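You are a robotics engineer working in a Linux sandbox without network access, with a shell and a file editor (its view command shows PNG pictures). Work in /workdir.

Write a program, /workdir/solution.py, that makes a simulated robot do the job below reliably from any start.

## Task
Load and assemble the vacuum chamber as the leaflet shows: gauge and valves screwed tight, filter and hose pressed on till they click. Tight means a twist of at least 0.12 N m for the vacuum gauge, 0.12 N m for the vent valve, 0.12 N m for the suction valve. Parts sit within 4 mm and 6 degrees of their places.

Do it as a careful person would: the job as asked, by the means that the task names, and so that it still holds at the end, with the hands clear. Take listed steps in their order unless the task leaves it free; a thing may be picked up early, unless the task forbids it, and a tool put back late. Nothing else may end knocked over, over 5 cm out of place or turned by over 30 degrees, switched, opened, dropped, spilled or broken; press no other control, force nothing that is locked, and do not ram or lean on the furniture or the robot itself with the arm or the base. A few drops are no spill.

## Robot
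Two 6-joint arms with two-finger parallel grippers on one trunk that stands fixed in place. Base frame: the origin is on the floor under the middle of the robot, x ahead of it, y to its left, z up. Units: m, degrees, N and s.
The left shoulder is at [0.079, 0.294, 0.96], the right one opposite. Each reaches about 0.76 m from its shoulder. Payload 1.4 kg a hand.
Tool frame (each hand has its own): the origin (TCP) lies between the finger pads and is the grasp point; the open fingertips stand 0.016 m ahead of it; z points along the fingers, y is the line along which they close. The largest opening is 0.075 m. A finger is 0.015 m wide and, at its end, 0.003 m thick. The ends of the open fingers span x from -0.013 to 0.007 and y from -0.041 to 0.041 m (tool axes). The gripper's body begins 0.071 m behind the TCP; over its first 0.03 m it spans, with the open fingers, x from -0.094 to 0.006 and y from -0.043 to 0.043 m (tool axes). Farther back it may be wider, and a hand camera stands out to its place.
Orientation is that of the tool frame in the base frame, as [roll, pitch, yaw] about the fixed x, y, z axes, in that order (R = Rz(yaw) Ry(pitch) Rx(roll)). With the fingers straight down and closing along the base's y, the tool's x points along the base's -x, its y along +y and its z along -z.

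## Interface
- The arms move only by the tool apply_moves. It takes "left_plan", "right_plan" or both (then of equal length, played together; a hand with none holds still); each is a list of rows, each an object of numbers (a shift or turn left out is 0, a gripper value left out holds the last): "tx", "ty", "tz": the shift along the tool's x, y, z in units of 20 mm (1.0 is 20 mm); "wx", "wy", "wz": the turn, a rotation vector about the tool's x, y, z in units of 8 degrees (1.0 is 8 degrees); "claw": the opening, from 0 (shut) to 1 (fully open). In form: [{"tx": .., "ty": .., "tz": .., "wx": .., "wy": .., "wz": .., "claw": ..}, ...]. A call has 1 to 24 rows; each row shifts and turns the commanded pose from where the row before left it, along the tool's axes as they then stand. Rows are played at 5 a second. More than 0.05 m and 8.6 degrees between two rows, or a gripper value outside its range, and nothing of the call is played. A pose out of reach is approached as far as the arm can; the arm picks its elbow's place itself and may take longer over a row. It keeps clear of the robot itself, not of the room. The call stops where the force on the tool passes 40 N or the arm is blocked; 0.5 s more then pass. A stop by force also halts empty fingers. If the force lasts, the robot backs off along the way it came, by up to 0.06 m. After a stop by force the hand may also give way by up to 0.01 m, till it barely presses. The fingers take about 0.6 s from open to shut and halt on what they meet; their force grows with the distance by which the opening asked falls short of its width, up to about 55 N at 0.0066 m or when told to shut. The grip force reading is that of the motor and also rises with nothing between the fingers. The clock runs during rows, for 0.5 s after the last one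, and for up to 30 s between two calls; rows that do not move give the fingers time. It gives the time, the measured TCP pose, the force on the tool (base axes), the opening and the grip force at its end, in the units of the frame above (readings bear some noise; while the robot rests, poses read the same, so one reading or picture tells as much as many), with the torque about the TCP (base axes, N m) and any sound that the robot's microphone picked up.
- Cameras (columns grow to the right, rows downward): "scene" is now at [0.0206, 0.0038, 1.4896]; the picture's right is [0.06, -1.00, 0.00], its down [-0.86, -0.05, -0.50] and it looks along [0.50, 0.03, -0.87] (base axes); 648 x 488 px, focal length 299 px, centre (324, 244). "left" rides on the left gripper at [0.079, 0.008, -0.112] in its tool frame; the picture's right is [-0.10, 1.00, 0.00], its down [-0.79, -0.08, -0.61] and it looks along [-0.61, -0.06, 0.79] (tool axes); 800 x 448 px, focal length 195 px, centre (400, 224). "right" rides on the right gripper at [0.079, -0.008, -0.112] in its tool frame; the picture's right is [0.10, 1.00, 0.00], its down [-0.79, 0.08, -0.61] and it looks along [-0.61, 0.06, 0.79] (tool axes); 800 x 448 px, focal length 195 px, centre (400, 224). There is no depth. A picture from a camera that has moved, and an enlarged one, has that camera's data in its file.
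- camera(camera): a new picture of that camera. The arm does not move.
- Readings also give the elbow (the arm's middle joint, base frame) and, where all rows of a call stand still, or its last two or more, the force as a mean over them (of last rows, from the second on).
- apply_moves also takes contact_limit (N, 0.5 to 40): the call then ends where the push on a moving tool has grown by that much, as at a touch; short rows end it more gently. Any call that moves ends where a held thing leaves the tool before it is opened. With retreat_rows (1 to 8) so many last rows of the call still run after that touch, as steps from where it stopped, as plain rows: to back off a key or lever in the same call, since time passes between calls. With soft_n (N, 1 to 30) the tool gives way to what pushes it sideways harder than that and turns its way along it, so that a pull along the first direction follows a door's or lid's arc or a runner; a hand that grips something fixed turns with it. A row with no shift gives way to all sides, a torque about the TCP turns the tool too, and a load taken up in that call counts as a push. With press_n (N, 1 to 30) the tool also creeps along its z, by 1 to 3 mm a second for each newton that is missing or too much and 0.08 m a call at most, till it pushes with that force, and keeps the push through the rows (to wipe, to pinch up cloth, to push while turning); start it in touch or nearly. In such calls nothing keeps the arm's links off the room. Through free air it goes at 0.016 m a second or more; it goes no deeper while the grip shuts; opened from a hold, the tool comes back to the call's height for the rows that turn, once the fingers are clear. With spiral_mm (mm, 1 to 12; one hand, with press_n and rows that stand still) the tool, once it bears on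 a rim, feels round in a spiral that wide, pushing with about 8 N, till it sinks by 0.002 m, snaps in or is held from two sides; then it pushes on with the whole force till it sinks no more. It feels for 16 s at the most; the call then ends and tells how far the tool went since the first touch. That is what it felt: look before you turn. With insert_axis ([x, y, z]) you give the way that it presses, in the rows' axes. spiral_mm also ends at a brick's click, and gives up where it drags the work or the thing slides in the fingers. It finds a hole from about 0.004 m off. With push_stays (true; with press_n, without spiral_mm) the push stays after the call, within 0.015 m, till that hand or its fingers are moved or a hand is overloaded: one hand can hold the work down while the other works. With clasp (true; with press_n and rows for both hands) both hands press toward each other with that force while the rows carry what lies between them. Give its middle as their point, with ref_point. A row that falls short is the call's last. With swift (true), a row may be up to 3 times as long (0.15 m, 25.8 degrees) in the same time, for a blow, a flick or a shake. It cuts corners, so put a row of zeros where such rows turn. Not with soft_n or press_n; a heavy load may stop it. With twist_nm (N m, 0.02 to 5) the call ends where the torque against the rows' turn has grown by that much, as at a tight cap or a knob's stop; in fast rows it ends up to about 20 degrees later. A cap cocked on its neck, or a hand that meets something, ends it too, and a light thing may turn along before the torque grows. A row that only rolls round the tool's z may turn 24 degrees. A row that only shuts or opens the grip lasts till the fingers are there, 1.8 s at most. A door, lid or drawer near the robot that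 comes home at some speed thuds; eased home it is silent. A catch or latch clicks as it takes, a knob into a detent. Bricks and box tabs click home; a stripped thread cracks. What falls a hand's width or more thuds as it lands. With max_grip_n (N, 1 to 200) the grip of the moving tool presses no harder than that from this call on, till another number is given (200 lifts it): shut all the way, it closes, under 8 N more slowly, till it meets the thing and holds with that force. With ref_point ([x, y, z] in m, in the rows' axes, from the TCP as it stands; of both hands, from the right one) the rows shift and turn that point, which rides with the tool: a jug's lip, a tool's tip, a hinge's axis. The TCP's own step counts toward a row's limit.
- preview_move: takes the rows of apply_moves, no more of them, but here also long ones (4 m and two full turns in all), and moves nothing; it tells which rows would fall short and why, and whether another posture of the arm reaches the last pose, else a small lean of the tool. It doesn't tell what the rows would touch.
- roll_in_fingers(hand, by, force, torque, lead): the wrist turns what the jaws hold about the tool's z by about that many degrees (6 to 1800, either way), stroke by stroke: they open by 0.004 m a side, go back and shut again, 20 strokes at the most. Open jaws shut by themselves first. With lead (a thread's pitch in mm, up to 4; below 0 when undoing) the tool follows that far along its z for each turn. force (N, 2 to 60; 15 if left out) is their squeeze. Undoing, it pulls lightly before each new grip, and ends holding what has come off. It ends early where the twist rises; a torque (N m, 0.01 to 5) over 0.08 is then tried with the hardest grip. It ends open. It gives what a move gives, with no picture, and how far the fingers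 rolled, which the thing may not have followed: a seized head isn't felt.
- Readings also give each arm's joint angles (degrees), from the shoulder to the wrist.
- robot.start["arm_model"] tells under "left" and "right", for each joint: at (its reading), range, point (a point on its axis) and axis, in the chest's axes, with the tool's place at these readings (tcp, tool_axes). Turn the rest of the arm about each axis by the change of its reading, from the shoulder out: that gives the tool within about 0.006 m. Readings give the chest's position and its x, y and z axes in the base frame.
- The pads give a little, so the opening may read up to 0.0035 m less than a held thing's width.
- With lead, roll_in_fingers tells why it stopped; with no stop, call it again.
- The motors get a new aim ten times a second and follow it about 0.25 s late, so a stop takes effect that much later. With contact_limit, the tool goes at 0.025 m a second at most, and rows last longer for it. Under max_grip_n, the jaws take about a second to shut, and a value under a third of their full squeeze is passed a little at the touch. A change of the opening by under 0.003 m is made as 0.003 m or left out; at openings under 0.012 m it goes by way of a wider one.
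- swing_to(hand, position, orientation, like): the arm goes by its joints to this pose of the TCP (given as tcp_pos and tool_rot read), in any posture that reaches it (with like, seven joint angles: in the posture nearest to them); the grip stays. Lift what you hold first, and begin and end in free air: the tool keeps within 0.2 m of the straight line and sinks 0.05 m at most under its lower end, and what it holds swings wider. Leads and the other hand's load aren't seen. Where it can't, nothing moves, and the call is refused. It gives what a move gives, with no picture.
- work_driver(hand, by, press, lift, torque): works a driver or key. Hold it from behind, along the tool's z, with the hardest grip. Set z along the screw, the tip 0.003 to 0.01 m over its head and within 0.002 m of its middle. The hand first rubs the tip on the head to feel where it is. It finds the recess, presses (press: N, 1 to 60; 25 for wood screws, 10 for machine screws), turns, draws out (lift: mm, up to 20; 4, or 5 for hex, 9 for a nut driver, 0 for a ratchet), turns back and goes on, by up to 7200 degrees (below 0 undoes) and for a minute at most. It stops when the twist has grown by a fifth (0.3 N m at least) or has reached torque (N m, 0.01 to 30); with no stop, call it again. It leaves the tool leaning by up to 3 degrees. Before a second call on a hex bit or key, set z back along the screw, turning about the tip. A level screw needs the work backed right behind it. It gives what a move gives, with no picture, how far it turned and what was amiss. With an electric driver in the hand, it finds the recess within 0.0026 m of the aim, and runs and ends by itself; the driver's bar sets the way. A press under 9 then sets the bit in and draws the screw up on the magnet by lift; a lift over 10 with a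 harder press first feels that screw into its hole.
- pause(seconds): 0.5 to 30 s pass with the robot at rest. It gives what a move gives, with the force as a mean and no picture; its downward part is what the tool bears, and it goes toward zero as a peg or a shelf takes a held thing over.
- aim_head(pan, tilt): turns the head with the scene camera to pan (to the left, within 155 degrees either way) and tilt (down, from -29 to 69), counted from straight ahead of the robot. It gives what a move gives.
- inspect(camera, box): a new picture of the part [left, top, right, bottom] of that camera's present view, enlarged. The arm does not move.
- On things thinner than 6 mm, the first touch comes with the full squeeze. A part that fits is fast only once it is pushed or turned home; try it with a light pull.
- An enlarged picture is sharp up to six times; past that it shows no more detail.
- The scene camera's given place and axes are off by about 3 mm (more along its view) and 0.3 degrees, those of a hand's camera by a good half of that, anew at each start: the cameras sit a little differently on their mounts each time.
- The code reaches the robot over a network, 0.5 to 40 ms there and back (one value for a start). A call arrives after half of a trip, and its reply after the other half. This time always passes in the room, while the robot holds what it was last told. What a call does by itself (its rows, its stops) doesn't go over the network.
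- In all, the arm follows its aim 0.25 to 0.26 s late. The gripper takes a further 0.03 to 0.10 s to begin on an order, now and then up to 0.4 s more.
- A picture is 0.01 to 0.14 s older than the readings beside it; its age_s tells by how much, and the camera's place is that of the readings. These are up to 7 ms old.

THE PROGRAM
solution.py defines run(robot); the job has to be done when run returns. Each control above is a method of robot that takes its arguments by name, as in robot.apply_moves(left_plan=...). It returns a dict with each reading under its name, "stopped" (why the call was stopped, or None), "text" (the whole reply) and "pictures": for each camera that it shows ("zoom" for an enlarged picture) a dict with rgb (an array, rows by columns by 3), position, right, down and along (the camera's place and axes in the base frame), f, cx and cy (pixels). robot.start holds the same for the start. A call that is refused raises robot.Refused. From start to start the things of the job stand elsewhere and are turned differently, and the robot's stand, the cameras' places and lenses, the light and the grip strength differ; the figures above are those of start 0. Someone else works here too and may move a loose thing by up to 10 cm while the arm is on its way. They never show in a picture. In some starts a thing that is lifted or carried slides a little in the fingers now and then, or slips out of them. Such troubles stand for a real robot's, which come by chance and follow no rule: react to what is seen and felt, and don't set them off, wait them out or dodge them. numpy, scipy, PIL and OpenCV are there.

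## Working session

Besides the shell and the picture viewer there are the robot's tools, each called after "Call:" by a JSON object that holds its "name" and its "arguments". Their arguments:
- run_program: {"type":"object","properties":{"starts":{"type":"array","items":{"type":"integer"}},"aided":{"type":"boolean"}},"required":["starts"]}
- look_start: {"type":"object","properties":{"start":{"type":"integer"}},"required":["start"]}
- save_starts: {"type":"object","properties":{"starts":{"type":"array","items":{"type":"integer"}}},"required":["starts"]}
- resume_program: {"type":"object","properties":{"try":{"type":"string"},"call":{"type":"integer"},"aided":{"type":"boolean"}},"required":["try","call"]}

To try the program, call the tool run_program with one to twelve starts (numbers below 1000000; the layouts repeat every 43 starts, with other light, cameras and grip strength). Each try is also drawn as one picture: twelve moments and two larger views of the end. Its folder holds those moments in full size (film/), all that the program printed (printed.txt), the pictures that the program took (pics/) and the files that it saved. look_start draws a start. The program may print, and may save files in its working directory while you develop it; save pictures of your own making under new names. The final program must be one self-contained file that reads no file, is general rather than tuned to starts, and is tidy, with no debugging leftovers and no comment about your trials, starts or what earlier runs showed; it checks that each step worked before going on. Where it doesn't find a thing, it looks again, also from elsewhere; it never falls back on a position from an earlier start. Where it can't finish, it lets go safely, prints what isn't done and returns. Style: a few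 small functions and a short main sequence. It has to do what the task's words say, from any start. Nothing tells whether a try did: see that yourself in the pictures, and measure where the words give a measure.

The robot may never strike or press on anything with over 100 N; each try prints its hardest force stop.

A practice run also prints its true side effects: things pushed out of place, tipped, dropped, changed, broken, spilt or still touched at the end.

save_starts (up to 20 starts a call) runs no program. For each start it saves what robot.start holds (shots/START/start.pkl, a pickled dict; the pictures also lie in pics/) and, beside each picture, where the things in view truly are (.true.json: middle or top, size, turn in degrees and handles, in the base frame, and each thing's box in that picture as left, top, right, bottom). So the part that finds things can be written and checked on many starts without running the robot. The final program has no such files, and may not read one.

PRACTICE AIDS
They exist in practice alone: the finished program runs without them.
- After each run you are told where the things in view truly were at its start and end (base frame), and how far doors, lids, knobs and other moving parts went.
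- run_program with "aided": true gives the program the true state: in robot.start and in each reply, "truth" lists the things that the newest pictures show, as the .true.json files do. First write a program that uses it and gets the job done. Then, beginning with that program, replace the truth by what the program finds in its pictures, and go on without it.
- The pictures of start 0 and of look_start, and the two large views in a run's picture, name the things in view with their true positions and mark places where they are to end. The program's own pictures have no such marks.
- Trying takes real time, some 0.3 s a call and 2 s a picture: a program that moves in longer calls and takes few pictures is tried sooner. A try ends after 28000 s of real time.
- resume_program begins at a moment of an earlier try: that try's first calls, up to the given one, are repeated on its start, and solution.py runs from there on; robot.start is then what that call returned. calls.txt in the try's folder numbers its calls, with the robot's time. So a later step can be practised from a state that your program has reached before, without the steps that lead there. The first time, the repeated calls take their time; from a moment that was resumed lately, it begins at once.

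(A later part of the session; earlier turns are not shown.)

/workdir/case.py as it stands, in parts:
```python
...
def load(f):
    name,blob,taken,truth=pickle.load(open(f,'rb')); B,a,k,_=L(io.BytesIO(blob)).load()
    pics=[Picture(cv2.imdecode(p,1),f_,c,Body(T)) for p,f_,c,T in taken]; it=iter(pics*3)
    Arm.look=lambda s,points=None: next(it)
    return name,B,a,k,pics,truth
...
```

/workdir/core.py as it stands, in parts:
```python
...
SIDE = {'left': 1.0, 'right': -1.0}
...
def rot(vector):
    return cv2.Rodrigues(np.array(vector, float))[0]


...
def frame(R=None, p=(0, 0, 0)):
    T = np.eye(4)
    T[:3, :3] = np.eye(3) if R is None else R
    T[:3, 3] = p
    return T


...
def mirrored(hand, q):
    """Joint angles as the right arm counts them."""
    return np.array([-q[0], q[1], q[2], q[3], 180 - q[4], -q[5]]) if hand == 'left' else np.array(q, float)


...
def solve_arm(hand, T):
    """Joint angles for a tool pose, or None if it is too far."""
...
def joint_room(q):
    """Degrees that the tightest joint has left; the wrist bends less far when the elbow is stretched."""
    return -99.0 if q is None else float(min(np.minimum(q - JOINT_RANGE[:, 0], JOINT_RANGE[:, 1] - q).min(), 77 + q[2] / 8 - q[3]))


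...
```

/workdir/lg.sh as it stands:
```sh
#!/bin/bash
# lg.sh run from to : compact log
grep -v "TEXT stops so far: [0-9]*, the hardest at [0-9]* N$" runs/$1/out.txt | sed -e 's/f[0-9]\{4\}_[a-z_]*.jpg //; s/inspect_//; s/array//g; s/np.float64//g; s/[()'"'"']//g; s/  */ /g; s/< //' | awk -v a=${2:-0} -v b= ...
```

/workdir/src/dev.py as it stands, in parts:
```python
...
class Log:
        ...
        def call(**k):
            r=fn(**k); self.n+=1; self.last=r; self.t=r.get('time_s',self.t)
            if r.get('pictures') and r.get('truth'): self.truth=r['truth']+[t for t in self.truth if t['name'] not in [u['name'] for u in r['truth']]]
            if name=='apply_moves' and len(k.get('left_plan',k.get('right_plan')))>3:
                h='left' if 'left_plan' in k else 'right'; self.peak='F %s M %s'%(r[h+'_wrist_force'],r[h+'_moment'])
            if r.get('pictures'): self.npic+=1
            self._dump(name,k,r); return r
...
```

```bash
cd /workdir && cat > rows.py <<'E'
"""rows.py run call... : the commanded postures of calls"""
import sys; sys.path.insert(0,'src'); import dev; from core import *
def aims(L,upto):
    aim={}; out={}
    rd=lambda r,h: frame(Rotation.from_euler('xyz',r[h+'_tool_rot'],degrees=True).as_matrix(),r[h+'_tcp_pos'])
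    for h in SIDE: aim[h]=rd(L[0]['reply'],h)
    for e in L[1:upto+1]:
        if e['call']!='apply_moves': continue
        h='left' if 'left_plan' in e['args'] else 'right'; P=[]
        for r in e['args'][h+'_plan']:
            aim[h]=aim[h]@frame(rot(np.radians([8*r[k] for k in('wx','wy','wz')])),[0.02*r[k] for k in('tx','ty','tz')]); P.append(aim[h])
        out[e['n']]=h,P,e
        if e['reply']['stopped'] or 'out of reach' in e['reply']['text']: aim[h]=rd(e['reply'],h)
    return out
if __name__=='__main__':
    L=dev.load('runs/'+sys.argv[1]); A=aims(L,max(map(int,sys.argv[2:])))
    for n in map(int,sys.argv[2:]):
        h,P,e=A[n]; print(n,h,e['reply']['text'].split('\n')[-1][:150])
        for k,T in enumerate(P): q=solve_arm(h,T); print('  ',k+1,(T[:3,3]*1000).round(),None if q is None else q.round(),round(joint_room(q),1))
        print('   got',np.round(np.array(e['reply'][h+'_tcp_pos'])*1000),mirrored(h,np.delete(e['reply'][h+'_joint angles'],2)),e['reply'][h+'_wrist_force'])
E
python rows.py 032_start13 177 202; python rows.py 032_start14 673; grep -h "TEXT" runs/032_start*/out.txt | grep -v "TEXT stops so far: [0-9]*, the hardest at [0-9]* N$" | cut -d' ' -f3- | sed 's/^ *//; s/row [0-9]*/row/g' | cut -c1-150 | sort | uniq -c | sort -rn | head -30
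```

```text
177 right head pan, tilt: [-0.1, 59.9]
   1 [433.  17. 879.] [ 42.  48.  59.  62. 107.  53.] 22.8
   2 [433.  17. 879.] [ 42.  48.  59.  62. 107.  53.] 22.8
   got [426.  13. 860.] [ 42.2  49.6  60.3  61.8 106.6  53. ] [-1.8, -1.1, 0.2]
202 right head pan, tilt: [-0.1, 59.9]
   1 [ 578. -141.  842.] [17. 50. 65. 37. 90. -3.] 41.4
   2 [ 580. -140.  877.] [17. 49. 59. 44. 90. -3.] 35.1
   3 [ 578. -141.  911.] [17. 49. 53. 51. 90. -3.] 28.8
   4 [ 573. -143.  946.] [17. 48. 47. 58. 90. -3.] 22.5
   5 [ 561. -114.  945.] [21. 49. 44. 61. 93.  4.] 20.1
   6 [547. -87. 945.] [25. 50. 42. 63. 97. 11.] 17.6
   7 [533. -61. 945.] [ 29.  52.  39.  66. 100.  18.] 15.1
   8 [518. -35. 945.] [ 32.  53.  37.  68. 104.  25.] 12.6
   9 [502. -11. 945.] [ 36.  54.  34.  71. 107.  32.] 10.2
   10 [485.  13. 946.] [ 40.  55.  32.  73. 111.  39.] 7.5
   11 [486.  13. 931.] [ 40.  54.  38.  69. 111.  39.] 13.2
   12 [485.  13. 916.] [ 40.  52.  45.  64. 111.  39.] 18.9
   13 [485.  13. 916.] [ 40.  52.  45.  64. 111.  39.] 18.9
   14 [485.  13. 916.] [ 40.  52.  45.  64. 111.  39.] 18.9
   got [538. -57. 945.] [ 28.6  61.6  19.3  77.2 100.   18.1] [4.8, 1.1, -0.5]
673 left stopped in row 8 (left hand): the force on the tool passed its limit at 40 N (the readings are from after the stop); the commanded pose is now the mea
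   1 [342.  69. 914.] [-62.  10. 127.  28.  50. 112.] 6.0
   2 [342.  74. 891.] [-60.  13. 127.  28.  55. 111.] 7.3
   3 [345.  80. 892.] [-59.  13. 125.  30.  56. 103.] 14.7
   4 [346.  85. 892.] [-57.  14. 123.  32.  58.  96.] 22.1
   5 [347.  90. 892.] [-56.  14. 121.  34.  59.  89.] 29.4
   6 [348.  95. 892.] [-55.  15. 119.  36.  61.  81.] 36.8
   7 [347. 100. 892.] [-54.  15. 118.  38.  62.  74.] 44.1
   8 [346. 103. 892.] [-53.  16. 116.  40.  64.  66.] 48.2
   9 [345. 107. 892.] [-52.  16. 114.  42.  65.  59.] 46.3
   10 [344. 108. 892.] [-51.  16. 113.  43.  66.  55.] 45.2
   11 [343. 109. 892.] [-51.  17. 112.  44.  67.  52.] 44.3
   12 [341. 110. 893.] [-50.  17. 111.  45.  67.  48.] 43.3
   13 [340. 111. 893.] [-50.  17. 110.  46.  68.  44.] 42.4
   14 [339. 112. 893.] [-49.  17. 109.  47.  69.  41.] 41.4
   15 [338. 112. 894.] [-48.  18. 108.  48.  70.  37.] 40.4
   16 [336. 112. 894.] [-48.  18. 107.  49.  70.  33.] 39.4
   17 [335. 112. 895.] [-47.  18. 106.  50.  71.  30.] 38.5
   18 [333. 112. 895.] [-47.  19. 105.  51.  72.  26.] 37.5
   19 [332. 112. 896.] [-46.  19. 104.  51.  73.  22.] 36.5
   20 [331. 111. 897.] [-46.  19. 103.  52.  73.  19.] 35.5
   21 [329. 110. 898.] [-45.  19. 102.  53.  74.  15.] 34.6
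   22 [328. 109. 899.] [-44.  20. 101.  54.  75.  11.] 33.6
   23 [327. 108. 900.] [-44.  20. 101.  55.  75.   8.] 32.7
   24 [326. 107. 902.] [-43.  20. 100.  56.  76.   4.] 31.6
   got [346.  85. 858.] [-54.7  19.6 119.3  33.6  65.4  88.4] [-1.8, -0.1, 0.2]
     10 TEXT stops so far: 1
      2 TEXT stopped in row (right hand): the held thing left the tool; the commanded pose is now the measured one
      1 TEXT stops so far: 3, the hardest at 46 N | stopped in row (left hand): the held thing left the tool; the commanded pose is now the measured one
      1 TEXT stops so far: 3, the hardest at 46 N | stopped in row (left hand): the force on the tool passed its limit at 46 N (the readings are from after th
      1 TEXT stops so far: 3, the hardest at 46 N | stopped in row (left hand): the force on the tool changed by as much as was asked; the commanded pose now 
      1 TEXT stops so far: 2, the hardest at 41 N | stopped in row (left hand): the force on the tool passed its limit at 41 N (the readings are from after th
      1 TEXT stops so far: 1, the hardest at 40 N | stopped in row (left hand): the force on the tool passed its limit at 40 N (the readings are from after th
      1 TEXT stopped in row (right hand): the force on the tool changed by as much as was asked; the commanded pose now lies on the row's line, as far along a
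      1 TEXT right hand out of reach, approached as far as the arm can: row (row: the arm is stretched; short by 0.006 m and 0.0 degrees) | stops so far: 1
      1 TEXT right hand out of reach, approached as far as the arm can: row (row: the arm can't take that pose from this posture; short by 0.03 m and 4.0 degr
      1 TEXT right hand out of reach, approached as far as the arm can: row (row: the arm can't take that pose from this posture; short by 0.0 m and 3.0 degre
      1 TEXT left hand out of reach, approached as far as the arm can: row (row: the arm would meet the robot's body; short by 0.01 m and 2.0 degrees)
      1 TEXT heard: thud | stops so far: 1
      1 TEXT heard: snap | stops so far: 1, the hardest at 40 N
      1 TEXT heard: snap | stops so far: 1 | stopped in row (right hand): the arm was blocked; the commanded pose is now the measured one
      1 TEXT heard: snap
```

```bash
cd /workdir && cat > drift.py <<'E'
from rows import *
L=dev.load('runs/'+sys.argv[1]); a,b=map(int,sys.argv[2:4]); A=aims(L,b)
for n in sorted(A):
    if n>=a:
        h,P,e=A[n]; q=solve_arm(h,P[-1]); r=mirrored(h,np.delete(e['reply'][h+'_joint angles'],2))
        print(n,h[0],len(P),(P[-1][:3,3]*1000-np.array(e['reply'][h+'_tcp_pos'])*1000).round(),r.round(),None if q is None else (q-r).round(1),e['reply'][h+'_width'],[l[:130] for l in e['reply']['text'].split('\n') if 'reach' in l or 'stopped' in l])
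E
python drift.py 032_start13 158 201; grep -l swing_to runs/*/calls.txt
```

```text
158 r 5 [15.  2. 13.] [  9.  13. 132.  22.  80. -34.] [-0.2 -1.6 -1.6 -0.1 -0.3 -0.1] 0.0239 []
160 r 18 [ 8.  1. 11.] [ 37.  58.  38.  75. 105.  48.] [-0.1 -0.8 -0.9 -0.6  0.7 -0.1] 0.0239 []
163 r 16 [6. 2. 1.] [ 42.  49.  60.  64. 106.  53.] [-0.1 -0.4  0.5 -1.8  0.7 -0.3] 0.0239 []
164 r 15 [ 7.  3. 11.] [ 42.  48.  62.  61. 107.  53.] [-0.1 -0.8 -0.8 -0.6  0.5 -0.2] 0.0239 []
165 r 15 [ 7.  4. 12.] [ 42.  48.  61.  62. 107.  53.] [-0.1 -0.9 -0.9 -0.6  0.4 -0.1] 0.0239 []
166 r 15 [ 8.  4. 12.] [ 42.  48.  60.  62. 107.  53.] [-0.  -0.9 -0.9 -0.6  0.6 -0.1] 0.0239 []
167 r 15 [ 6.  4. 11.] [ 42.  48.  60.  62. 107.  53.] [ 0.  -0.8 -0.9 -0.6  0.6  0. ] 0.0239 []
168 r 15 [ 5.  4. 12.] [ 42.  48.  60.  62. 107.  53.] [ 0.  -1.3 -0.3 -0.8  0.6  0. ] 0.0239 []
171 r 15 [ 6.  2. 11.] [ 42.  49.  60.  63. 107.  53.] [-0.1 -1.  -0.7 -0.4  0.5  0. ] 0.0239 []
172 r 15 [ 6.  2. 11.] [ 42.  49.  59.  64. 107.  53.] [-0.  -1.1 -0.4 -0.7  0.7 -0.1] 0.0239 []
175 r 4 [5. 2. 8.] [ 42.  50.  60.  62. 107.  53.] [-0.1 -1.3  0.5 -1.4  0.2 -0.5] 0.0239 []
176 r 1 [ 8.  3. 18.] [ 42.  50.  60.  62. 107.  53.] [-0.1 -1.6 -1.1 -0.1  0.5  0.1] 0.0239 []
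177 r 2 [ 8.  4. 19.] [ 42.  50.  60.  62. 107.  53.] [-0.1 -1.7 -1.1 -0.2  0.5  0.1] 0.0357 ["right hand out of reach, approached as far as the arm can: row 1 (row 1: the arm can't take that pose from this posture; short by "]
178 r 5 [ -7.  -7. -21.] [ 42.  52.  38.  78. 107.  53.] [ 0.1 -4.  12.1 -7.1  0.3  0.3] 0.0357 []
181 r 24 [ -9.  -5. -13.] [-63.   1.  96.  68.  91.   2.] [-2.1 -0.6  3.6 -3.4 -0.8 -2.2] 0.0357 []
182 r 2 [ -9.  -5. -13.] [-63.   1.  96.  68.  91.   2.] [-2.1 -0.6  3.6 -3.4 -0.8 -2.2] 0.0357 []
192 r 23 [ -7.  -4. -21.] [ 19.  50.  65.  35. 100.  12.] [-0.1 -0.7  6.  -5.2  0.3  0.1] 0.0718 []
194 r 16 [-12.  -7. -26.] [18. 53. 64. 34. 90. -2.] [-0.2 -0.5  6.8 -5.3 -0.  -0.4] 0.0718 []
195 r 15 [-11.  -6. -24.] [17. 51. 71. 29. 90. -2.] [-0.3 -0.1  6.  -5.1 -0.2 -0.3] 0.0718 []
196 r 15 [-10.  -7. -24.] [17. 51. 71. 29. 90. -3.] [-0.4  0.2  5.3 -4.7  0.  -0.2] 0.0718 []
198 r 8 [-12.  -8. -25.] [17. 54. 74. 23. 90. -3.] [-0.4  0.8  4.4 -3.9 -0.1 -0.2] 0.0718 []
199 r 2 [-11.  -7. -24.] [17. 55. 74. 23. 90. -3.] [-0.4  0.5  4.8 -4.3 -0.1 -0.3] 0.0467 []
200 r 5 [-1. -4. -1.] [17. 51. 72. 30. 90. -3.] [-0.4 -2.1  4.5 -4.3 -0.2 -0.3] 0.0467 []
```

```bash
cd /workdir && ./lg.sh 032_start20 200 | grep -v "wind\|TypeErr\|> approach\|> pick" | awk '!/chamber/ || /rel/' | cut -c1-150
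```

```text
[200 535s] chamber right lid [0.73, 0.0, 0.6, 0.0, 0.0, 0.0], [ 5.1 -2.6 5. ] tilt 0/0, yaw -89.7/-90.0, rel [ 1.4 56. 48. ]
[204 548s] load right [0.65], [ 4.8 -3.6 0.4] tilt 0/0, w 46.4
[205 548s] chamber right lid [0.73, 0.0, 0.85, 0.0, 0.0, 0.0], [ 4.5 -3.6 3.7] tilt 0/0, yaw -89.8/-90.0, rel [-0.7 57.3 34.2]
[210 564s] load right [0.65], [ 3.9 -2.9 0.7] tilt 0/1, w 46.4
[211 564s] chamber right lid [0.73, 0.0, 0.72, 0.0, 0.0, 0.0], [ 4.1 -3. 3.9] tilt 0/0, yaw -89.7/-90.0, rel [ 0.2 56.8 34.4]
[215 570s] load right [0.69], [ 3.8 -2.7 0.4] tilt 1/0, w 46.4
[216 570s] chamber right lid [0.68, 0.0, 0.0, 0.0, 0.0, 0.0], [ 3.4 -2.7 4.1] tilt 0/0, yaw -89.8/-90.0, rel [ 0.1 56.1 24.7]
[219 575s] > tighten gauge lid
[219 575s] best_stroke gauge left [412. 12. 884.] pitch 0 yaw 81, 180
[224 588s] sits left gauge lid True, [0.43], [ 6.5 -5.3 4.4] tilt 0/0, [-1. , -0.1, 0. ]
[300 721s] sits left gauge lid True, [0.49], [ 4.4 -3.8 4.2] tilt 0/0, [0.7, 0.1, 0. ]
[300 721s] DONE gauge
[302 729s] STATE 302 suction valve
[302 729s] > stand_on suction valve lid
[304 733s] part right suction valve [0.67], [ 1.5 -5.7 1.7] tilt 91/91
[304 733s] approach suction valve right [ 460. -391. 758.] pitch 41 yaw -42 cost 2.5 open 37 hold [-2.5 4.8 26.5] -> right [327. 63. 878.] pitch -50 y
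[306 738s] part right suction valve [0.65], [ 1.4 -6.4 2.3] tilt 91/91
[309 745s] TEXT stopped in row 5 right hand: the held thing left the tool; the commanded pose is now the measured one
[309 745s] TROUBLE in pick the suction valve did not come up
[309 745s] TROUBLE in stand_on the suction valve did not come up
[309 745s] > clear_hands
[309 745s] > put_back right
[328 762s] survey pump ? leaf 4 pot 8 hold 6 suct 6 vent 9 filt 5 coup 7
[328 762s] STATE 328 vent valve
[328 762s] > stand_on vent valve lid
[330 787s] part right vent valve [0.75], [ 4.5 -2.7 -0.9] tilt 77/76
[330 787s] approach vent valve right [ 528. -141. 761.] pitch 17 yaw -66 cost 2.3 open 31 hold [-2.7 2.2 32. ] -> right [331. -40. 884.] pitch -60 yaw
[332 794s] part right vent valve [0.68], [ 4.1 -2.3 0. ] tilt 77/76
[336 801s] TROUBLE in load the vent valve has slid in the fingers
[336 801s] load right [0.23], [ 3.5 -2.5 23.2] tilt 79/41, w 20.2
[336 801s] TROUBLE in pick the vent valve has slid in the fingers
[336 801s] TROUBLE in stand_on the vent valve has slid in the fingers
[336 801s] > clear_hands
[336 801s] > put_back right
[339 807s] TEXT stopped in row 7 right hand: the force on the tool changed by as much as was asked; the commanded pose now lies on the rows line, as f
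[355 820s] survey pump ? leaf 4 pot 8 hold 8 suct 6 vent 7 filt 5 coup 7
[355 820s] STATE 355 suction valve
[355 820s] > stand_on suction valve lid
[357 849s] part right suction valve [0.65], [ 3.6 -4.5 -1.4] tilt 90/91
[357 849s] approach suction valve right [ 502. -390. 757.] pitch 0 yaw -31 cost 2.0 open 48 hold [3.6 6. 8. ] -> right [ 346. -224. 761.] pitch 1 yaw 
[360 865s] part right suction valve [0.63], [ 3.4 -4.4 -1.6] tilt 93/91
[364 872s] load right [0.58], [ 2.9 -4.5 0.2] tilt 90/91, w 24.8
[364 872s] > lay_down right
[365 878s] TEXT stopped in row 5 right hand: the held thing left the tool; the commanded pose is now the measured one
[365 878s] TROUBLE in lay_down the right arm was stopped: stopped in row 5 right hand: the held thing left the tool; the commanded pose is now the mea
[365 878s] TROUBLE in stand_on the right arm was stopped: stopped in row 5 right hand: the held thing left the tool; the commanded pose is now the mea
[365 878s] > clear_hands
[378 886s] survey pump ? leaf 4 pot 8 hold 7 suct 15 vent 7 filt 5 coup 7
[378 886s] STATE 378 vent valve
[378 886s] > stand_on vent valve lid
[380 912s] part right vent valve [0.72], [ 3.1 -2.4 1.8] tilt 58/58
[380 912s] approach vent valve right [ 514. -136. 776.] pitch 8 yaw -60 cost 1.7 open 48 hold [-6.7 1.8 35.8] -> right [332. -43. 888.] pitch -50 yaw 
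[382 919s] part right vent valve [0.74], [ 2.4 -2.6 2.3] tilt 58/58
[386 926s] load right [0.55], [ 0.7 -0.6 0.9] tilt 49/56, w 20.5
[386 926s] > line_up right lid
[388 930s] load right [0.73], [ 2.3 -2.7 2. ] tilt 10/9, w 20.5
[389 930s] chamber right lid [0.73, 0.0, 0.35, 0.0, 0.0, 0.0], [ 1.5 -2.7 20.8] tilt 0/0, yaw -90.6/-91.0, rel [ 54.9 -19.1 51.2]
[392 939s] load right [0.62], [ 1.1 -3.9 3.5] tilt 0/0, w 20.5
[393 939s] chamber right lid [0.72, 0.0, 0.21, 0.0, 0.0, 0.0], [ 1. -3.9 22.1] tilt 0/0, yaw -90.7/-91.0, rel [ 47.5 -27.4 30.8]
[395 944s] load right [0.49], [ 2. -4.9 2.6] tilt 8/0, w 20.5
[396 944s] chamber right lid [0.73, 0.0, 0.25, 0.0, 0.0, 0.0], [ 1.2 -4. 21.9] tilt 0/0, yaw -90.8/-91.0, rel [ 52.3 -25.4 32.6]
[398 949s] load right [0.47], [ 2.6 -5.2 3.4] tilt 4/8, w 20.5
[399 949s] chamber right lid [0.72, 0.0, 0.24, 0.0, 0.0, 0.0], [ 1.4 -4. 22.1] tilt 0/0, yaw -90.7/-91.0, rel [ 50.1 -27.4 32.8]
[403 961s] load right [0.49], [ 1.8 -3.1 3. ] tilt 2/12, w 20.5
[404 961s] chamber right lid [0.73, 0.0, 0.25, 0.0, 0.0, 0.0], [ 0.1 -2.8 22.3] tilt 0/0, yaw -90.4/-91.0, rel [ 47.9 -26.4 33.2]
[410 974s] load right [0.49], [ 2.8 -5. 3.2] tilt 1/13, w 20.5
[411 974s] chamber right lid [0.72, 0.0, 0.24, 0.0, 0.0, 0.0], [ 1.3 -4.5 22.7] tilt 0/0, yaw -90.6/-91.0, rel [ 46.7 -29. 28.9]
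[412 976s] > line_up right lid
[414 977s] load right [0.44], [ 3. -5.1 2.5] tilt 1/12, w 20.5
[415 977s] chamber right lid [0.72, 0.0, 0.14, 0.0, 0.0, 0.0], [ 2. -4.6 21.5] tilt 0/0, yaw -90.8/-91.0, rel [ 48.6 -31.4 54.5]
[420 994s] load right [0.51], [ 2.3 -4.4 2.8] tilt 1/13, w 20.5
[421 994s] chamber right lid [0.71, 0.0, 0.21, 0.0, 0.0, 0.0], [ 1.3 -4.1 21.8] tilt 0/0, yaw -90.5/-91.0, rel [ 48. -27.8 32.4]
[425 999s] load right [0.5], [ 1.9 -4.7 3.1] tilt 3/12, w 20.5
[426 999s] chamber right lid [0.7, 0.0, 0.26, 0.0, 0.0, 0.04], [ 0.7 -4.1 23. ] tilt 0/0, yaw -90.5/-91.0, rel [ 47.8 -29. 28.5]
[427 1001s] > line_up right lid
[429 1003s] load right [0.47], [ 1.9 -3.1 1.7] tilt 2/10, w 20.5
[430 1003s] chamber right lid [0.72, 0.0, 0.17, 0.0, 0.0, 0.0], [ 0.5 -3.2 21.8] tilt 0/0, yaw -90.5/-91.0, rel [ 50.3 -31. 54.3]
[434 1015s] load right [0.5], [ 2. -3.9 1.3] tilt 2/9, w 20.5
[435 1015s] chamber right lid [0.71, 0.0, 0.18, 0.0, 0.0, 0.0], [ 1.1 -4.1 21.9] tilt 0/0, yaw -90.6/-91.0, rel [ 46.4 -28.7 32.8]
[438 1024s] load right [0.5], [ 1.6 -3. 1. ] tilt 0/7, w 20.5
[439 1024s] chamber right lid [0.72, 0.0, 0.13, 0.0, 0.0, 0.0], [ 0.8 -4. 21.9] tilt 0/0, yaw -90.6/-91.0, rel [ 48.2 -27.9 33.5]
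[443 1028s] load right [0.52], [ 1.7 -3.4 3.9] tilt 6/5, w 20.5
[444 1028s] chamber right lid [0.72, 0.0, 0.25, 0.0, 0.0, 0.0], [ 0. -3. 23.1] tilt 0/0, yaw -90.3/-91.0, rel [ 53.3 -25.1 24.6]
[445 1031s] > line_up right lid
[447 1032s] load right [0.46], [ 2.9 -5.1 2.5] tilt 2/10, w 20.5
[448 1032s] chamber right lid [0.72, 0.0, 0.46, 0.0, 0.0, 0.0], [ 2. -4.6 22.2] tilt 0/0, yaw -90.9/-91.0, rel [ 48.7 -32.1 50.8]
[452 1045s] load right [0.48], [ 2.1 -3.9 2.9] tilt 1/12, w 20.5
[453 1045s] chamber right lid [0.71, 0.0, 0.17, 0.0, 0.0, 0.0], [ 0.3 -3.5 22.1] tilt 0/0, yaw -90.5/-91.0, rel [ 49.5 -25.5 33.3]
[458 1061s] load right [0.5], [ 3. -5. 3.8] tilt 1/12, w 20.5
[459 1061s] chamber right lid [0.72, 0.0, 0.23, 0.0, 0.0, 0.0], [ 1.2 -4.5 22.1] tilt 0/0, yaw -90.6/-91.0, rel [ 48.1 -27.4 35.2]
[463 1067s] load right [0.49], [ 1.4 -5.2 4.5] tilt 2/14, w 20.5
[464 1067s] chamber right lid [0.72, 0.0, 0.16, 0.0, 0.0, 0.0], [ 0.3 -3.9 23.1] tilt 0/0, yaw -90.4/-91.0, rel [ 45.8 -27.7 29.8]
[465 1069s] > line_up right lid
[467 1071s] load right [0.47], [ 2.6 -4.9 3.3] tilt 1/12, w 20.5
[468 1071s] chamber right lid [0.72, 0.0, 0.29, 0.0, 0.0, 0.0], [ 1.1 -4. 22.1] tilt 0/0, yaw -90.6/-91.0, rel [ 48.5 -30.9 51.7]
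[473 1087s] load right [0.52], [ 2.4 -4.5 3. ] tilt 1/13, w 20.5
[474 1087s] chamber right lid [0.73, 0.0, 0.3, 0.0, 0.0, 0.0], [ 0.8 -4.2 22.1] tilt 0/0, yaw -90.6/-91.0, rel [ 47.3 -28.2 31.3]
[476 1092s] load right [0.53], [ 2.2 -5.1 3.9] tilt 0/12, w 20.5
[477 1092s] chamber right lid [0.72, 0.0, 0.5, 0.0, 0.0, 0.0], [ 1.1 -4.2 22.1] tilt 0/0, yaw -90.5/-91.0, rel [ 48.4 -28.4 35.3]
[477 1092s] TROUBLE in stand_on the vent valve does not find its place on the lid
[477 1092s] > clear_hands
[477 1092s] > put_back right
[496 1114s] survey pump ? leaf 4 pot 5 hold 7 suct 16 vent 8 filt 5 coup 7
[496 1114s] STATE 496 suction valve
[496 1114s] > stand_on suction valve lid
[498 1147s] part right suction valve [0.4], [ 7.7 -4. -3.3] tilt 120/122
[498 1147s] approach suction valve right [ 490. -382. 758.] pitch -10 yaw -93 cost 1.1 open 48 hold [-3.1 2.1 28.6] -> right [ 263. -170. 760.] pitch 
[501 1161s] part right suction valve [0.57], [ 6. -4.4 -5.2] tilt 121/122
[505 1168s] load right [0.74], [ 3. -4.8 -2.3] tilt 118/121, w 20.5
[505 1168s] > lay_down right
[509 1185s] load right [0.74], [ 0.6 -4.4 0.2] tilt 91/93, w 20.5
[520 1224s] part left suction valve [0.41], [-3.1 0.3 2.7] tilt 59/91
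[522 1230s] part left suction valve [0.6], [ 1.6 -8.4 4.4] tilt 94/91
[524 1237s] part left suction valve [0.55], [ 4.2 -7.4 5. ] tilt 92/91
[524 1237s] approach suction valve left [ 275. -172. 762.] pitch 32 yaw -58 cost 2.1 open 48 hold [ 3.4 -5. 25.5] -> left [328. 66. 878.] pitch -60 ya
[527 1248s] part left suction valve [0.59], [ 2.3 -6. 5.2] tilt 91/91
[531 1254s] load left [0.55], [ 1.8 -6.9 7.4] tilt 90/90, w 25.9
[531 1254s] > line_up left lid
[534 1262s] load left [0.56], [ 4.7 -3.9 2.4] tilt 1/1, w 25.9
[535 1262s] chamber left lid [0.55, 0.0, 0.0, 0.0, 0.0, 0.45], [ 5. -3.8 21.6] tilt 0/0, yaw -90.8/-91.0, rel [-46.9 -32.8 56.3]
[539 1275s] load left [0.59], [ 3.6 -5.3 2.7] tilt 0/1, w 25.9
[540 1275s] chamber left lid [0.5, 0.0, 0.59, 0.0, 0.0, 0.51], [ 4.3 -4.4 21.7] tilt 0/0, yaw -91.2/-91.0, rel [-49.9 -27.8 33.5]
[542 1279s] load left [0.59], [ 4.1 -4.9 3.2] tilt 0/1, w 25.9
[543 1279s] chamber left lid [0.53, 0.0, 0.71, 0.0, 0.0, 0.63], [ 3.5 -3.6 23. ] tilt 0/0, yaw -91.4/-91.0, rel [-48.3 -27.5 31.7]
[547 1284s] load left [0.57], [ 3.9 -5.5 3.5] tilt 1/0, w 25.6
[548 1284s] chamber left lid [0.53, 0.0, 0.0, 0.0, 0.0, 0.71], [ 3.5 -3.4 23.3] tilt 0/0, yaw -91.6/-91.0, rel [-47.1 -27.9 23.6]
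[551 1289s] > tighten suction valve lid
[551 1289s] best_stroke suction valve left [331. 61. 881.] pitch 0 yaw 79, 180
[554 1293s] sits left suction valve lid True, [0.27], [ 6.9 -9.5 2.8] tilt 0/0, [0.1, 1.1, 0. ]
[636 1430s] sits left suction valve lid True, [0.43], [ 4.5 -4.7 3.2] tilt 0/0, [-0.6, 0.9, 0. ]
[636 1430s] DONE suction valve
[638 1438s] STATE 638 vent valve
[638 1438s] > stand_on vent valve lid
[640 1447s] TROUBLE in part the vent valve is not where it was
[640 1447s] part right vent valve [0.08], [ 7.4 -3.8 -5.4] tilt 66/45
[640 1447s] TROUBLE in approach the vent valve is not where it was
[640 1447s] TROUBLE in stand_on the vent valve is not where it was
[640 1447s] > clear_hands
[653 1456s] survey pump ? leaf 4 pot 7 hold 7 vent 8 filt 5 coup 7
[653 1456s] STATE 653 vent valve
[653 1456s] > stand_on vent valve lid
[655 1480s] TROUBLE in part the vent valve is not where it was
[655 1480s] part right vent valve [0.1], [ 7.6 -3.7 -5.6] tilt 67/45
[655 1480s] TROUBLE in approach the vent valve is not where it was
[655 1480s] TROUBLE in stand_on the vent valve is not where it was
[655 1480s] > clear_hands
[668 1490s] survey pump ? leaf 4 pot 7 hold 7 vent 8 filt 5 coup 7
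[668 1490s] STATE 668 vent valve
[668 1490s] > stand_on vent valve lid
[670 1514s] TROUBLE in part the vent valve is not where it was
[670 1514s] part right vent valve [0.1], [ 7.3 -3.8 -5.1] tilt 65/45
[670 1514s] TROUBLE in approach the vent valve is not where it was
[670 1514s] TROUBLE in stand_on the vent valve is not where it was
[670 1514s] cpu 423
[671 1514s] END cup carrier [ 0. 0. -2.] 90.0 0
[671 1514s] END silicone cup [-1. 42. -3.] -48.0 0
[671 1514s] END silicone cup [ -1. -42. -3.] 139.0 0
[671 1514s] END rim gasket [ 0. 1. 39.] -51.0 0
[671 1514s] END vacuum gauge [56. 1. 85.] 49.0 0
[671 1514s] END vent valve [ 154. -148. -16.] -142.0 45
[671 1514s] END suction valve [-28. 52. 88.] -136.0 0
[671 1514s] END air filter [ 71. -151. -33.] 149.0 93
[671 1514s] END hose coupler [151. 99. -31.] 137.0 90
[671 1514s] END fittings holder [ 117. -236. -30.] -89.0 0
```

```bash
cd /workdir; wc -l src/*.py hooks.py; cat src/a_base.py src/f_arm.py
```

```text
  188 src/a_base.py
  182 src/c_shapes.py
  171 src/d_fit.py
   54 src/dev.py
   80 src/e_parts.py
  148 src/f_arm.py
  248 src/g_plan.py
  302 src/h_find.py
  182 src/i_job.py
  213 src/j_steps.py
   65 src/k_main.py
  142 hooks.py
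 1975 total
"""Loads and assembles the vacuum chamber as its leaflet shows."""
import math
from copy import copy
from functools import lru_cache
from itertools import accumulate, product, takewhile

import cv2
import numpy as np
from scipy import ndimage
from scipy.optimize import least_squares
from scipy.spatial import ConvexHull, Delaunay, KDTree
from scipy.spatial.transform import Rotation

UP = np.array([0.0, 0.0, 1.0])
SIDE = {'left': 1.0, 'right': -1.0}


class Trouble(Exception):
    """A step did not work."""


class OutOfReach(Trouble):
    """No hand can take a part as it lies."""


# ---------------------------------------------------------------- geometry

def unit(v):
    v = np.asarray(v, float)
    return v / (np.linalg.norm(v, axis=-1, keepdims=True) + 1e-12)


def length(v):
    return math.hypot(*v)


def flat(v):
    return np.array([v[0], v[1], 0.0])


def heading(degrees):
    return np.array([np.cos(np.radians(degrees)), np.sin(np.radians(degrees)), 0.0])


def bearing(v):
    return float(np.degrees(np.arctan2(v[1], v[0])))


def wrap(degrees, period=360.0):
    return (degrees + period / 2) % period - period / 2


def angle(a, b):
    return float(np.degrees(np.arccos(np.clip(unit(a) @ unit(b), -1, 1))))


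def rot(vector):
    return cv2.Rodrigues(np.array(vector, float))[0]


def turn(axis, degrees):
    return rot(np.multiply(axis, np.radians(degrees) / math.hypot(*axis)))


def rotvec(R):
    return Rotation.from_matrix(R).as_rotvec()


def align(a, b):
    """The shortest turn that takes direction a to direction b."""
    axis = np.cross(unit(a), unit(b))
    return turn(axis if length(axis) > 1e-9 else np.cross(a, [0.6, 0.8, 0.1]), angle(a, b))


def frame(R=None, p=(0, 0, 0)):
    T = np.eye(4)
    T[:3, :3] = np.eye(3) if R is None else R
    T[:3, 3] = p
    return T


def inv(T):
    return frame(T[:3, :3].T, -T[:3, :3].T @ T[:3, 3])


def carry(T, points):
    return np.asarray(points) @ T[:3, :3].T + T[:3, 3]


def shifted(T, by):
    return frame(T[:3, :3], T[:3, 3] + by)


def spun(T, degrees):
    """The pose T turned about its own z."""
    return T @ frame(turn(UP, degrees))


def yawed(T, degrees):
    """The pose T turned about the vertical through it."""
    return frame(turn(UP, degrees) @ T[:3, :3], T[:3, 3])


def at(x, y, z=0.0):
    return frame(p=np.array([x, y, z]) / 1000)


def blend(A, B, t):
    return frame(A[:3, :3] @ rot(t * rotvec(A[:3, :3].T @ B[:3, :3])), A[:3, 3] + t * (B[:3, 3] - A[:3, 3]))


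def gap(A, B):
    """Distance (m) and angle (degrees) between two poses."""
    return length(A[:3, 3] - B[:3, 3]), np.degrees(length(rotvec(A[:3, :3].T @ B[:3, :3])))


def between(poses, metres, degrees):
    """These poses, with so many put in that no step is longer than given."""
    filled = poses[:1]
    for a, b in zip(poses, poses[1:]):
        n = max(1, int(np.ceil((np.array(gap(a, b)) / (metres, degrees)).max())))
        filled += [blend(a, b, k / n) for k in range(1, n + 1)]
    return filled


def tool_down(p, yaw=0.0, pitch=0.0):
    """Fingers down; at yaw 0 the hand camera is toward the robot, and pitch lowers it."""
    return frame(turn(UP, yaw) @ turn([0, 1, 0], 180 - pitch), p)


# ---------------------------------------------------------------- kinematics

JOINT_AXES = np.array([[0, 0, 1], [0, 1, 0], [0, 1, 0], [0, 1, 0], [-1, 0, 0], [0, 0, -1]], float)
JOINT_POINTS = np.array([[0, 0, -0.0409], [0.02, 0, 0], [0.02, 0, 0.264], [0.265, 0, 0.324],
                         [0.265, 0, 0.25], [0.265, 0, 0.2147]])
JOINT_ZERO = np.array([0, 0, 90, 90, 90, 0.0])
JOINT_RANGE = np.array([[-148, 148], [-88, 118], [24, 175], [-88, 88], [2, 178], [-118, 118.0]])
TWISTS = np.array([np.r_[np.c_[np.cross(np.eye(3), axis), np.cross(point, axis)], np.zeros((1, 4))] for axis, point in zip(JOINT_AXES, JOINT_POINTS)])
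TOOL_AT_ZERO = tool_down([0.221, 0, 0.0837])
WRIST_IN_TOOL = np.array([-0.044, 0.0, -0.1663])


def shoulder(hand):
    return np.array([0.06, 0.3 * SIDE[hand], 0.96])


def mirrored(hand, q):
    """Joint angles as the right arm counts them."""
    return np.array([-q[0], q[1], q[2], q[3], 180 - q[4], -q[5]]) if hand == 'left' else np.array(q, float)


def chain(hand, q):
    """Tool pose, joint points and joint axes at the angles q (counted as for the right arm)."""
    angles = np.radians(q - JOINT_ZERO)[:, None, None]
    steps = np.eye(4) + np.sin(angles) * TWISTS + (1 - np.cos(angles)) * (TWISTS @ TWISTS)
    links = np.array(list(accumulate(steps, np.matmul, initial=frame(p=shoulder(hand)))))[1:]
    points, axes = (np.einsum('kij,kj->ki', links[:, :3, :3], x) for x in (JOINT_POINTS, JOINT_AXES))
    return links[-1] @ TOOL_AT_ZERO, points + links[:, :3, 3], axes


def leverage(hand, q, point=(0, 0, 0)):
    """The torque on each joint of a newton of weight at this point of the tool."""
    T, points, axes = chain(hand, q)
    levers = carry(T, point) - points
    return levers[:, 0] * axes[:, 1] - levers[:, 1] * axes[:, 0]


def solve_arm(hand, T):
    """Joint angles for a tool pose, or None if it is too far."""
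    wrist = carry(T, WRIST_IN_TOOL) - shoulder(hand)
    swing = bearing(wrist)
    R = turn(UP, -swing) @ T[:3, :3]
    z = R[:, 2]
    pitch = np.arctan2(-z[0], -z[2])
    side = -np.degrees(np.arcsin(np.clip(z[1], -1, 1)))
    rest = (turn([0, 1, 0], np.degrees(pitch)) @ turn([-1, 0, 0], side)).T @ R @ turn([0, 1, 0], 180)
    x, h = np.hypot(*wrist[:2]) - 0.02 + 0.074 * np.sin(pitch), wrist[2] + 0.074 * np.cos(pitch)
    upper, fore, reach = 0.264, np.hypot(0.245, 0.06), np.hypot(x, h)
    if not abs(upper - fore) + 0.01 < reach < upper + fore - 0.002:
        return None
    lift = np.degrees(np.arctan2(x, h) - np.arccos((upper ** 2 + reach ** 2 - fore ** 2) / (2 * upper * reach)))
    elbow = np.degrees(np.arccos((reach ** 2 - upper ** 2 - fore ** 2) / (2 * upper * fore)) + np.arctan2(0.06, 0.245))
    return np.array([swing, lift, elbow, np.degrees(pitch) - lift - elbow + 180, 90 + side, -bearing(rest[:, 0])])


def joint_room(q):
    """Degrees that the tightest joint has left; the wrist bends less far when the elbow is stretched."""
    return -99.0 if q is None else float(min(np.minimum(q - JOINT_RANGE[:, 0], JOINT_RANGE[:, 1] - q).min(), 77 + q[2] / 8 - q[3]))
# ---------------------------------------------------------------- the arms

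FINGER = [[(6, 0, 16), (6, 3, 16), (-8, 0, 16), (-8, 3, 16), (6, 0, -40), (6, 17, -40), (-67, 0, -40), (-67, 17, -40)],
          [(6, 0, -40), (6, 17, -40), (-67, 0, -40), (-67, 17, -40), (-96, 0, -53), (-96, 22, -53),
           (6, 0, -64), (6, 24, -64), (-96, 0, -64), (-96, 24, -64)]]
PALM = [box('black', (-94, 6), (-45, 45), (-101, -60)), box('black', (-78, -10), (-34, 34), (-170, -101)),
        box('black', (58, 98), (-26, 26), (-140, -96)), box('black', (-10, 70), (-18, 18), (-155, -125))]
LINK_RADIUS = 0.045
SAG = np.array([0, 0, 2.0, 4.8, 5.3, 0])
FRICTION = np.array([0.2, 0.72, 0.5, 0.35, 0.35, 0.28])
WIGGLE = np.array([1, 1, -1, 1, 1, 1])
STIFFNESS = np.array([55, 50, 50, 11, 7, 7])
HOME = np.array([0, 30, 80, 70, 90, 0.0])
ERROR_SPREAD = np.r_[0.6, 0.6, 0.6, 4, 4, 4, [0.005] * 3, spread(0.25, 0.25, 1.5, 2)]


@lru_cache(None)
def gripper(opening):
    """Solids of the hand at this opening (mm), and points on them."""
    fingers = [Solid('black', (np.array(piece) + [0, opening / 2, 0]) * [1, side, 1] / 1000) for side in (1, -1) for piece in FINGER]
    spacings = [0.006, 0.012, 0.006, 0.012] + [0.018] * len(PALM)
    return fingers + PALM, np.vstack([solid.skin(s) for solid, s in zip(fingers + PALM, spacings)])


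def sag(hand, q):
    """Degrees by which the hand's weight bends each joint."""
    return SAG * leverage(hand, q, (-0.03, 0, -0.11))


class Arm:
    """One arm. Its poses are true ones: the readings, corrected by the errors that its camera has shown."""

    def __init__(self, robot, hand):
        self.robot, self.hand, self.load, self.clicked = robot, hand, None, False
        self.note(robot.start)
        self.aim, self.lag = self.read, np.zeros(6)
        self.wide = Picture.of(robot.start['pictures'][hand])
        self.mount = inv(self.read) @ self.wide.camera.T
        self.set_errors(np.zeros(15))

    def note(self, reply):
        get = lambda name: reply[f'{self.hand}_{name}']
        self.read = frame(Rotation.from_euler('xyz', get('tool_rot'), degrees=True).as_matrix(), get('tcp_pos'))
        self.q = mirrored(self.hand, np.delete(get('joint angles'), 2))
        self.width, self.reply, self.clicked = get('width'), reply, self.clicked or 'click' in reply.get('text', '')

    def set_errors(self, errors):
        """Offsets of the six joints, a shift of the whole arm, and a twist of the camera on its mount."""
        self.errors, self.offsets = errors, errors[:6]
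        self.shift = errors[6:9] + (chain(self.hand, HOME)[0] - chain(self.hand, HOME + errors[:6])[0])[:3, 3]
        self.eye = self.mount @ frame(rot(errors[9:12]), errors[12:])

    def pose(self, q):
        return shifted(chain(self.hand, q + self.offsets + sag(self.hand, q))[0], self.shift)

    def posture(self, T):
        """The joint readings that put the tool truly at T, or None."""
        q = solve_arm(self.hand, shifted(T, -self.shift))
        return None if q is None else q - self.offsets - sag(self.hand, q)

    def corrected(self, q, read):
        return self.pose(q) @ inv(chain(self.hand, q)[0]) @ read

    @property
    def tool(self):
        return self.corrected(self.q, self.read)

    def bodies(self):
        """The hand and the links, as they block a camera's view."""
        joints = chain(self.hand, self.q)[1]
        links = [Body(frame(align(UP, b - a), a), [Round('white', (-40, 1000 * length(b - a) + 30), 1000 * LINK_RADIUS)])
                 for a, b in zip(joints[1:4], joints[2:5])]
        return [Body(self.tool, gripper(round(self.width * 1000))[0]), *links]

    def look(self, points=None):
        """A picture of the hand's camera, enlarged on these points if any are given."""
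        self.wide.camera.T = self.tool @ self.eye
        if points is None:
            picture = Picture.of(self.robot.camera(camera=self.hand)['pictures'][self.hand])
        else:
            picture = Picture.of(self.robot.inspect(camera=self.hand, box=self.wide.box_around(points))['pictures']['zoom'])
        picture.camera = Body(self.wide.camera.T)
        return picture

    def play(self, aims, opening=None, **options):
        """Takes the aim through these poses (as they are read); tells why it was stopped, if it was."""
        poses = between([self.aim, *aims], 0.045, 8.3)
        claw = {} if opening is None else {'claw': float(np.clip(opening / 0.075, 0, 1))}
        for k in range(0, len(poses) - 1, 24):
            part = poses[k:k + 25]
            moves = [inv(a) @ b for a, b in zip(part, part[1:])]
            values = [np.r_[m[:3, 3] / 0.02, np.degrees(rotvec(m[:3, :3])) / 8].round(5).tolist() for m in moves]
            rows = [dict(zip(('tx', 'ty', 'tz', 'wx', 'wy', 'wz'), v), **claw) for v in values]
            self.note(self.robot.apply_moves(**{self.hand + '_plan': rows}, **options))
            stopped = self.reply['stopped'] or ('out of reach' if 'out of reach' in self.reply['text'] else None)
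            if stopped:
                self.aim = self.read
                return stopped
            self.aim = part[-1]

    def aim_for(self, q, drive=0.0, press=0.0):
        """The aim that brings the joints to q against their friction, driven this way, and bears down with press (N)."""
        give = np.degrees(press * leverage(self.hand, q) / STIFFNESS)
        return chain(self.hand, np.clip(q + self.lag + drive * FRICTION + give, *JOINT_RANGE.T))[0]

    def aims_along(self, poses, press=0.0):
        postures = [self.posture(T) for T in poses]
        if any(q is None for q in postures) or min(map(joint_room, postures)) < min(0, joint_room(postures[0])) - 2:
            raise Trouble(f'a pose is out of the {self.hand} arm\'s reach')
        steps = np.diff(postures, axis=0)
        return [self.aim_for(q, np.tanh(20 * step / (np.abs(step).max() + 1e-6)), press) for q, step in zip(postures[1:], steps)]

    def line(self, goal, step=0.015, press=0.0, **options):
        """Goes straight to the true pose goal."""
        return self.play(self.aims_along(between([self.tool, goal], step, 7), press), **options)

    def raised(self, T, height):
        """The pose T raised by that height, or by as much of it as the arm can."""
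        return next((top for top in (shifted(T, share * height * UP) for share in (1, 0.8, 0.6, 0.4, 0.2)) if joint_room(self.posture(top)) > 1), T)

    def rise(self, height):
        return self.line(self.raised(self.tool, height), 0.01)

    def nudge_to(self, goal):
        """Makes good a small miss."""
        for _ in range(3):
            if gap(self.tool, goal)[0] > 0.0015:
                self.line(goal, 0.002)
                self.lag += 0.5 * (self.posture(goal) - self.posture(self.tool))

    def creep(self, goal, tolerance=0.001, point=(0, 0, 0)):
        """Comes down onto the goal again and again, learning the joints' lag, till this point of the tool is in its place."""
        top = self.raised(goal, 0.015)
        for k in range(6):
            down = self.aims_along(between([top, goal], 0.003, 7))
            wiggle = [self.aim_for(self.posture(top), size * (-1) ** n * WIGGLE) for n, size in enumerate(np.linspace(3, 0.6, 8))]
            if self.play([self.aim_for(self.posture(top)), *wiggle, *down]):
                raise Trouble(f'the {self.hand} hand was stopped')
            miss = carry(self.tool, point) - carry(goal, point)
            if length(miss * [1, 1, 0.4]) < tolerance * (1 + 0.15 * k):
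                return
            self.lag += (self.posture(goal) - self.posture(self.tool)) * (0.6 if k else 1)

    def relax(self):
        self.play([self.aim_for(self.q)])

    def grip(self, opening, squeeze=200):
        self.play([self.aim] * 2, opening, max_grip_n=squeeze)
```

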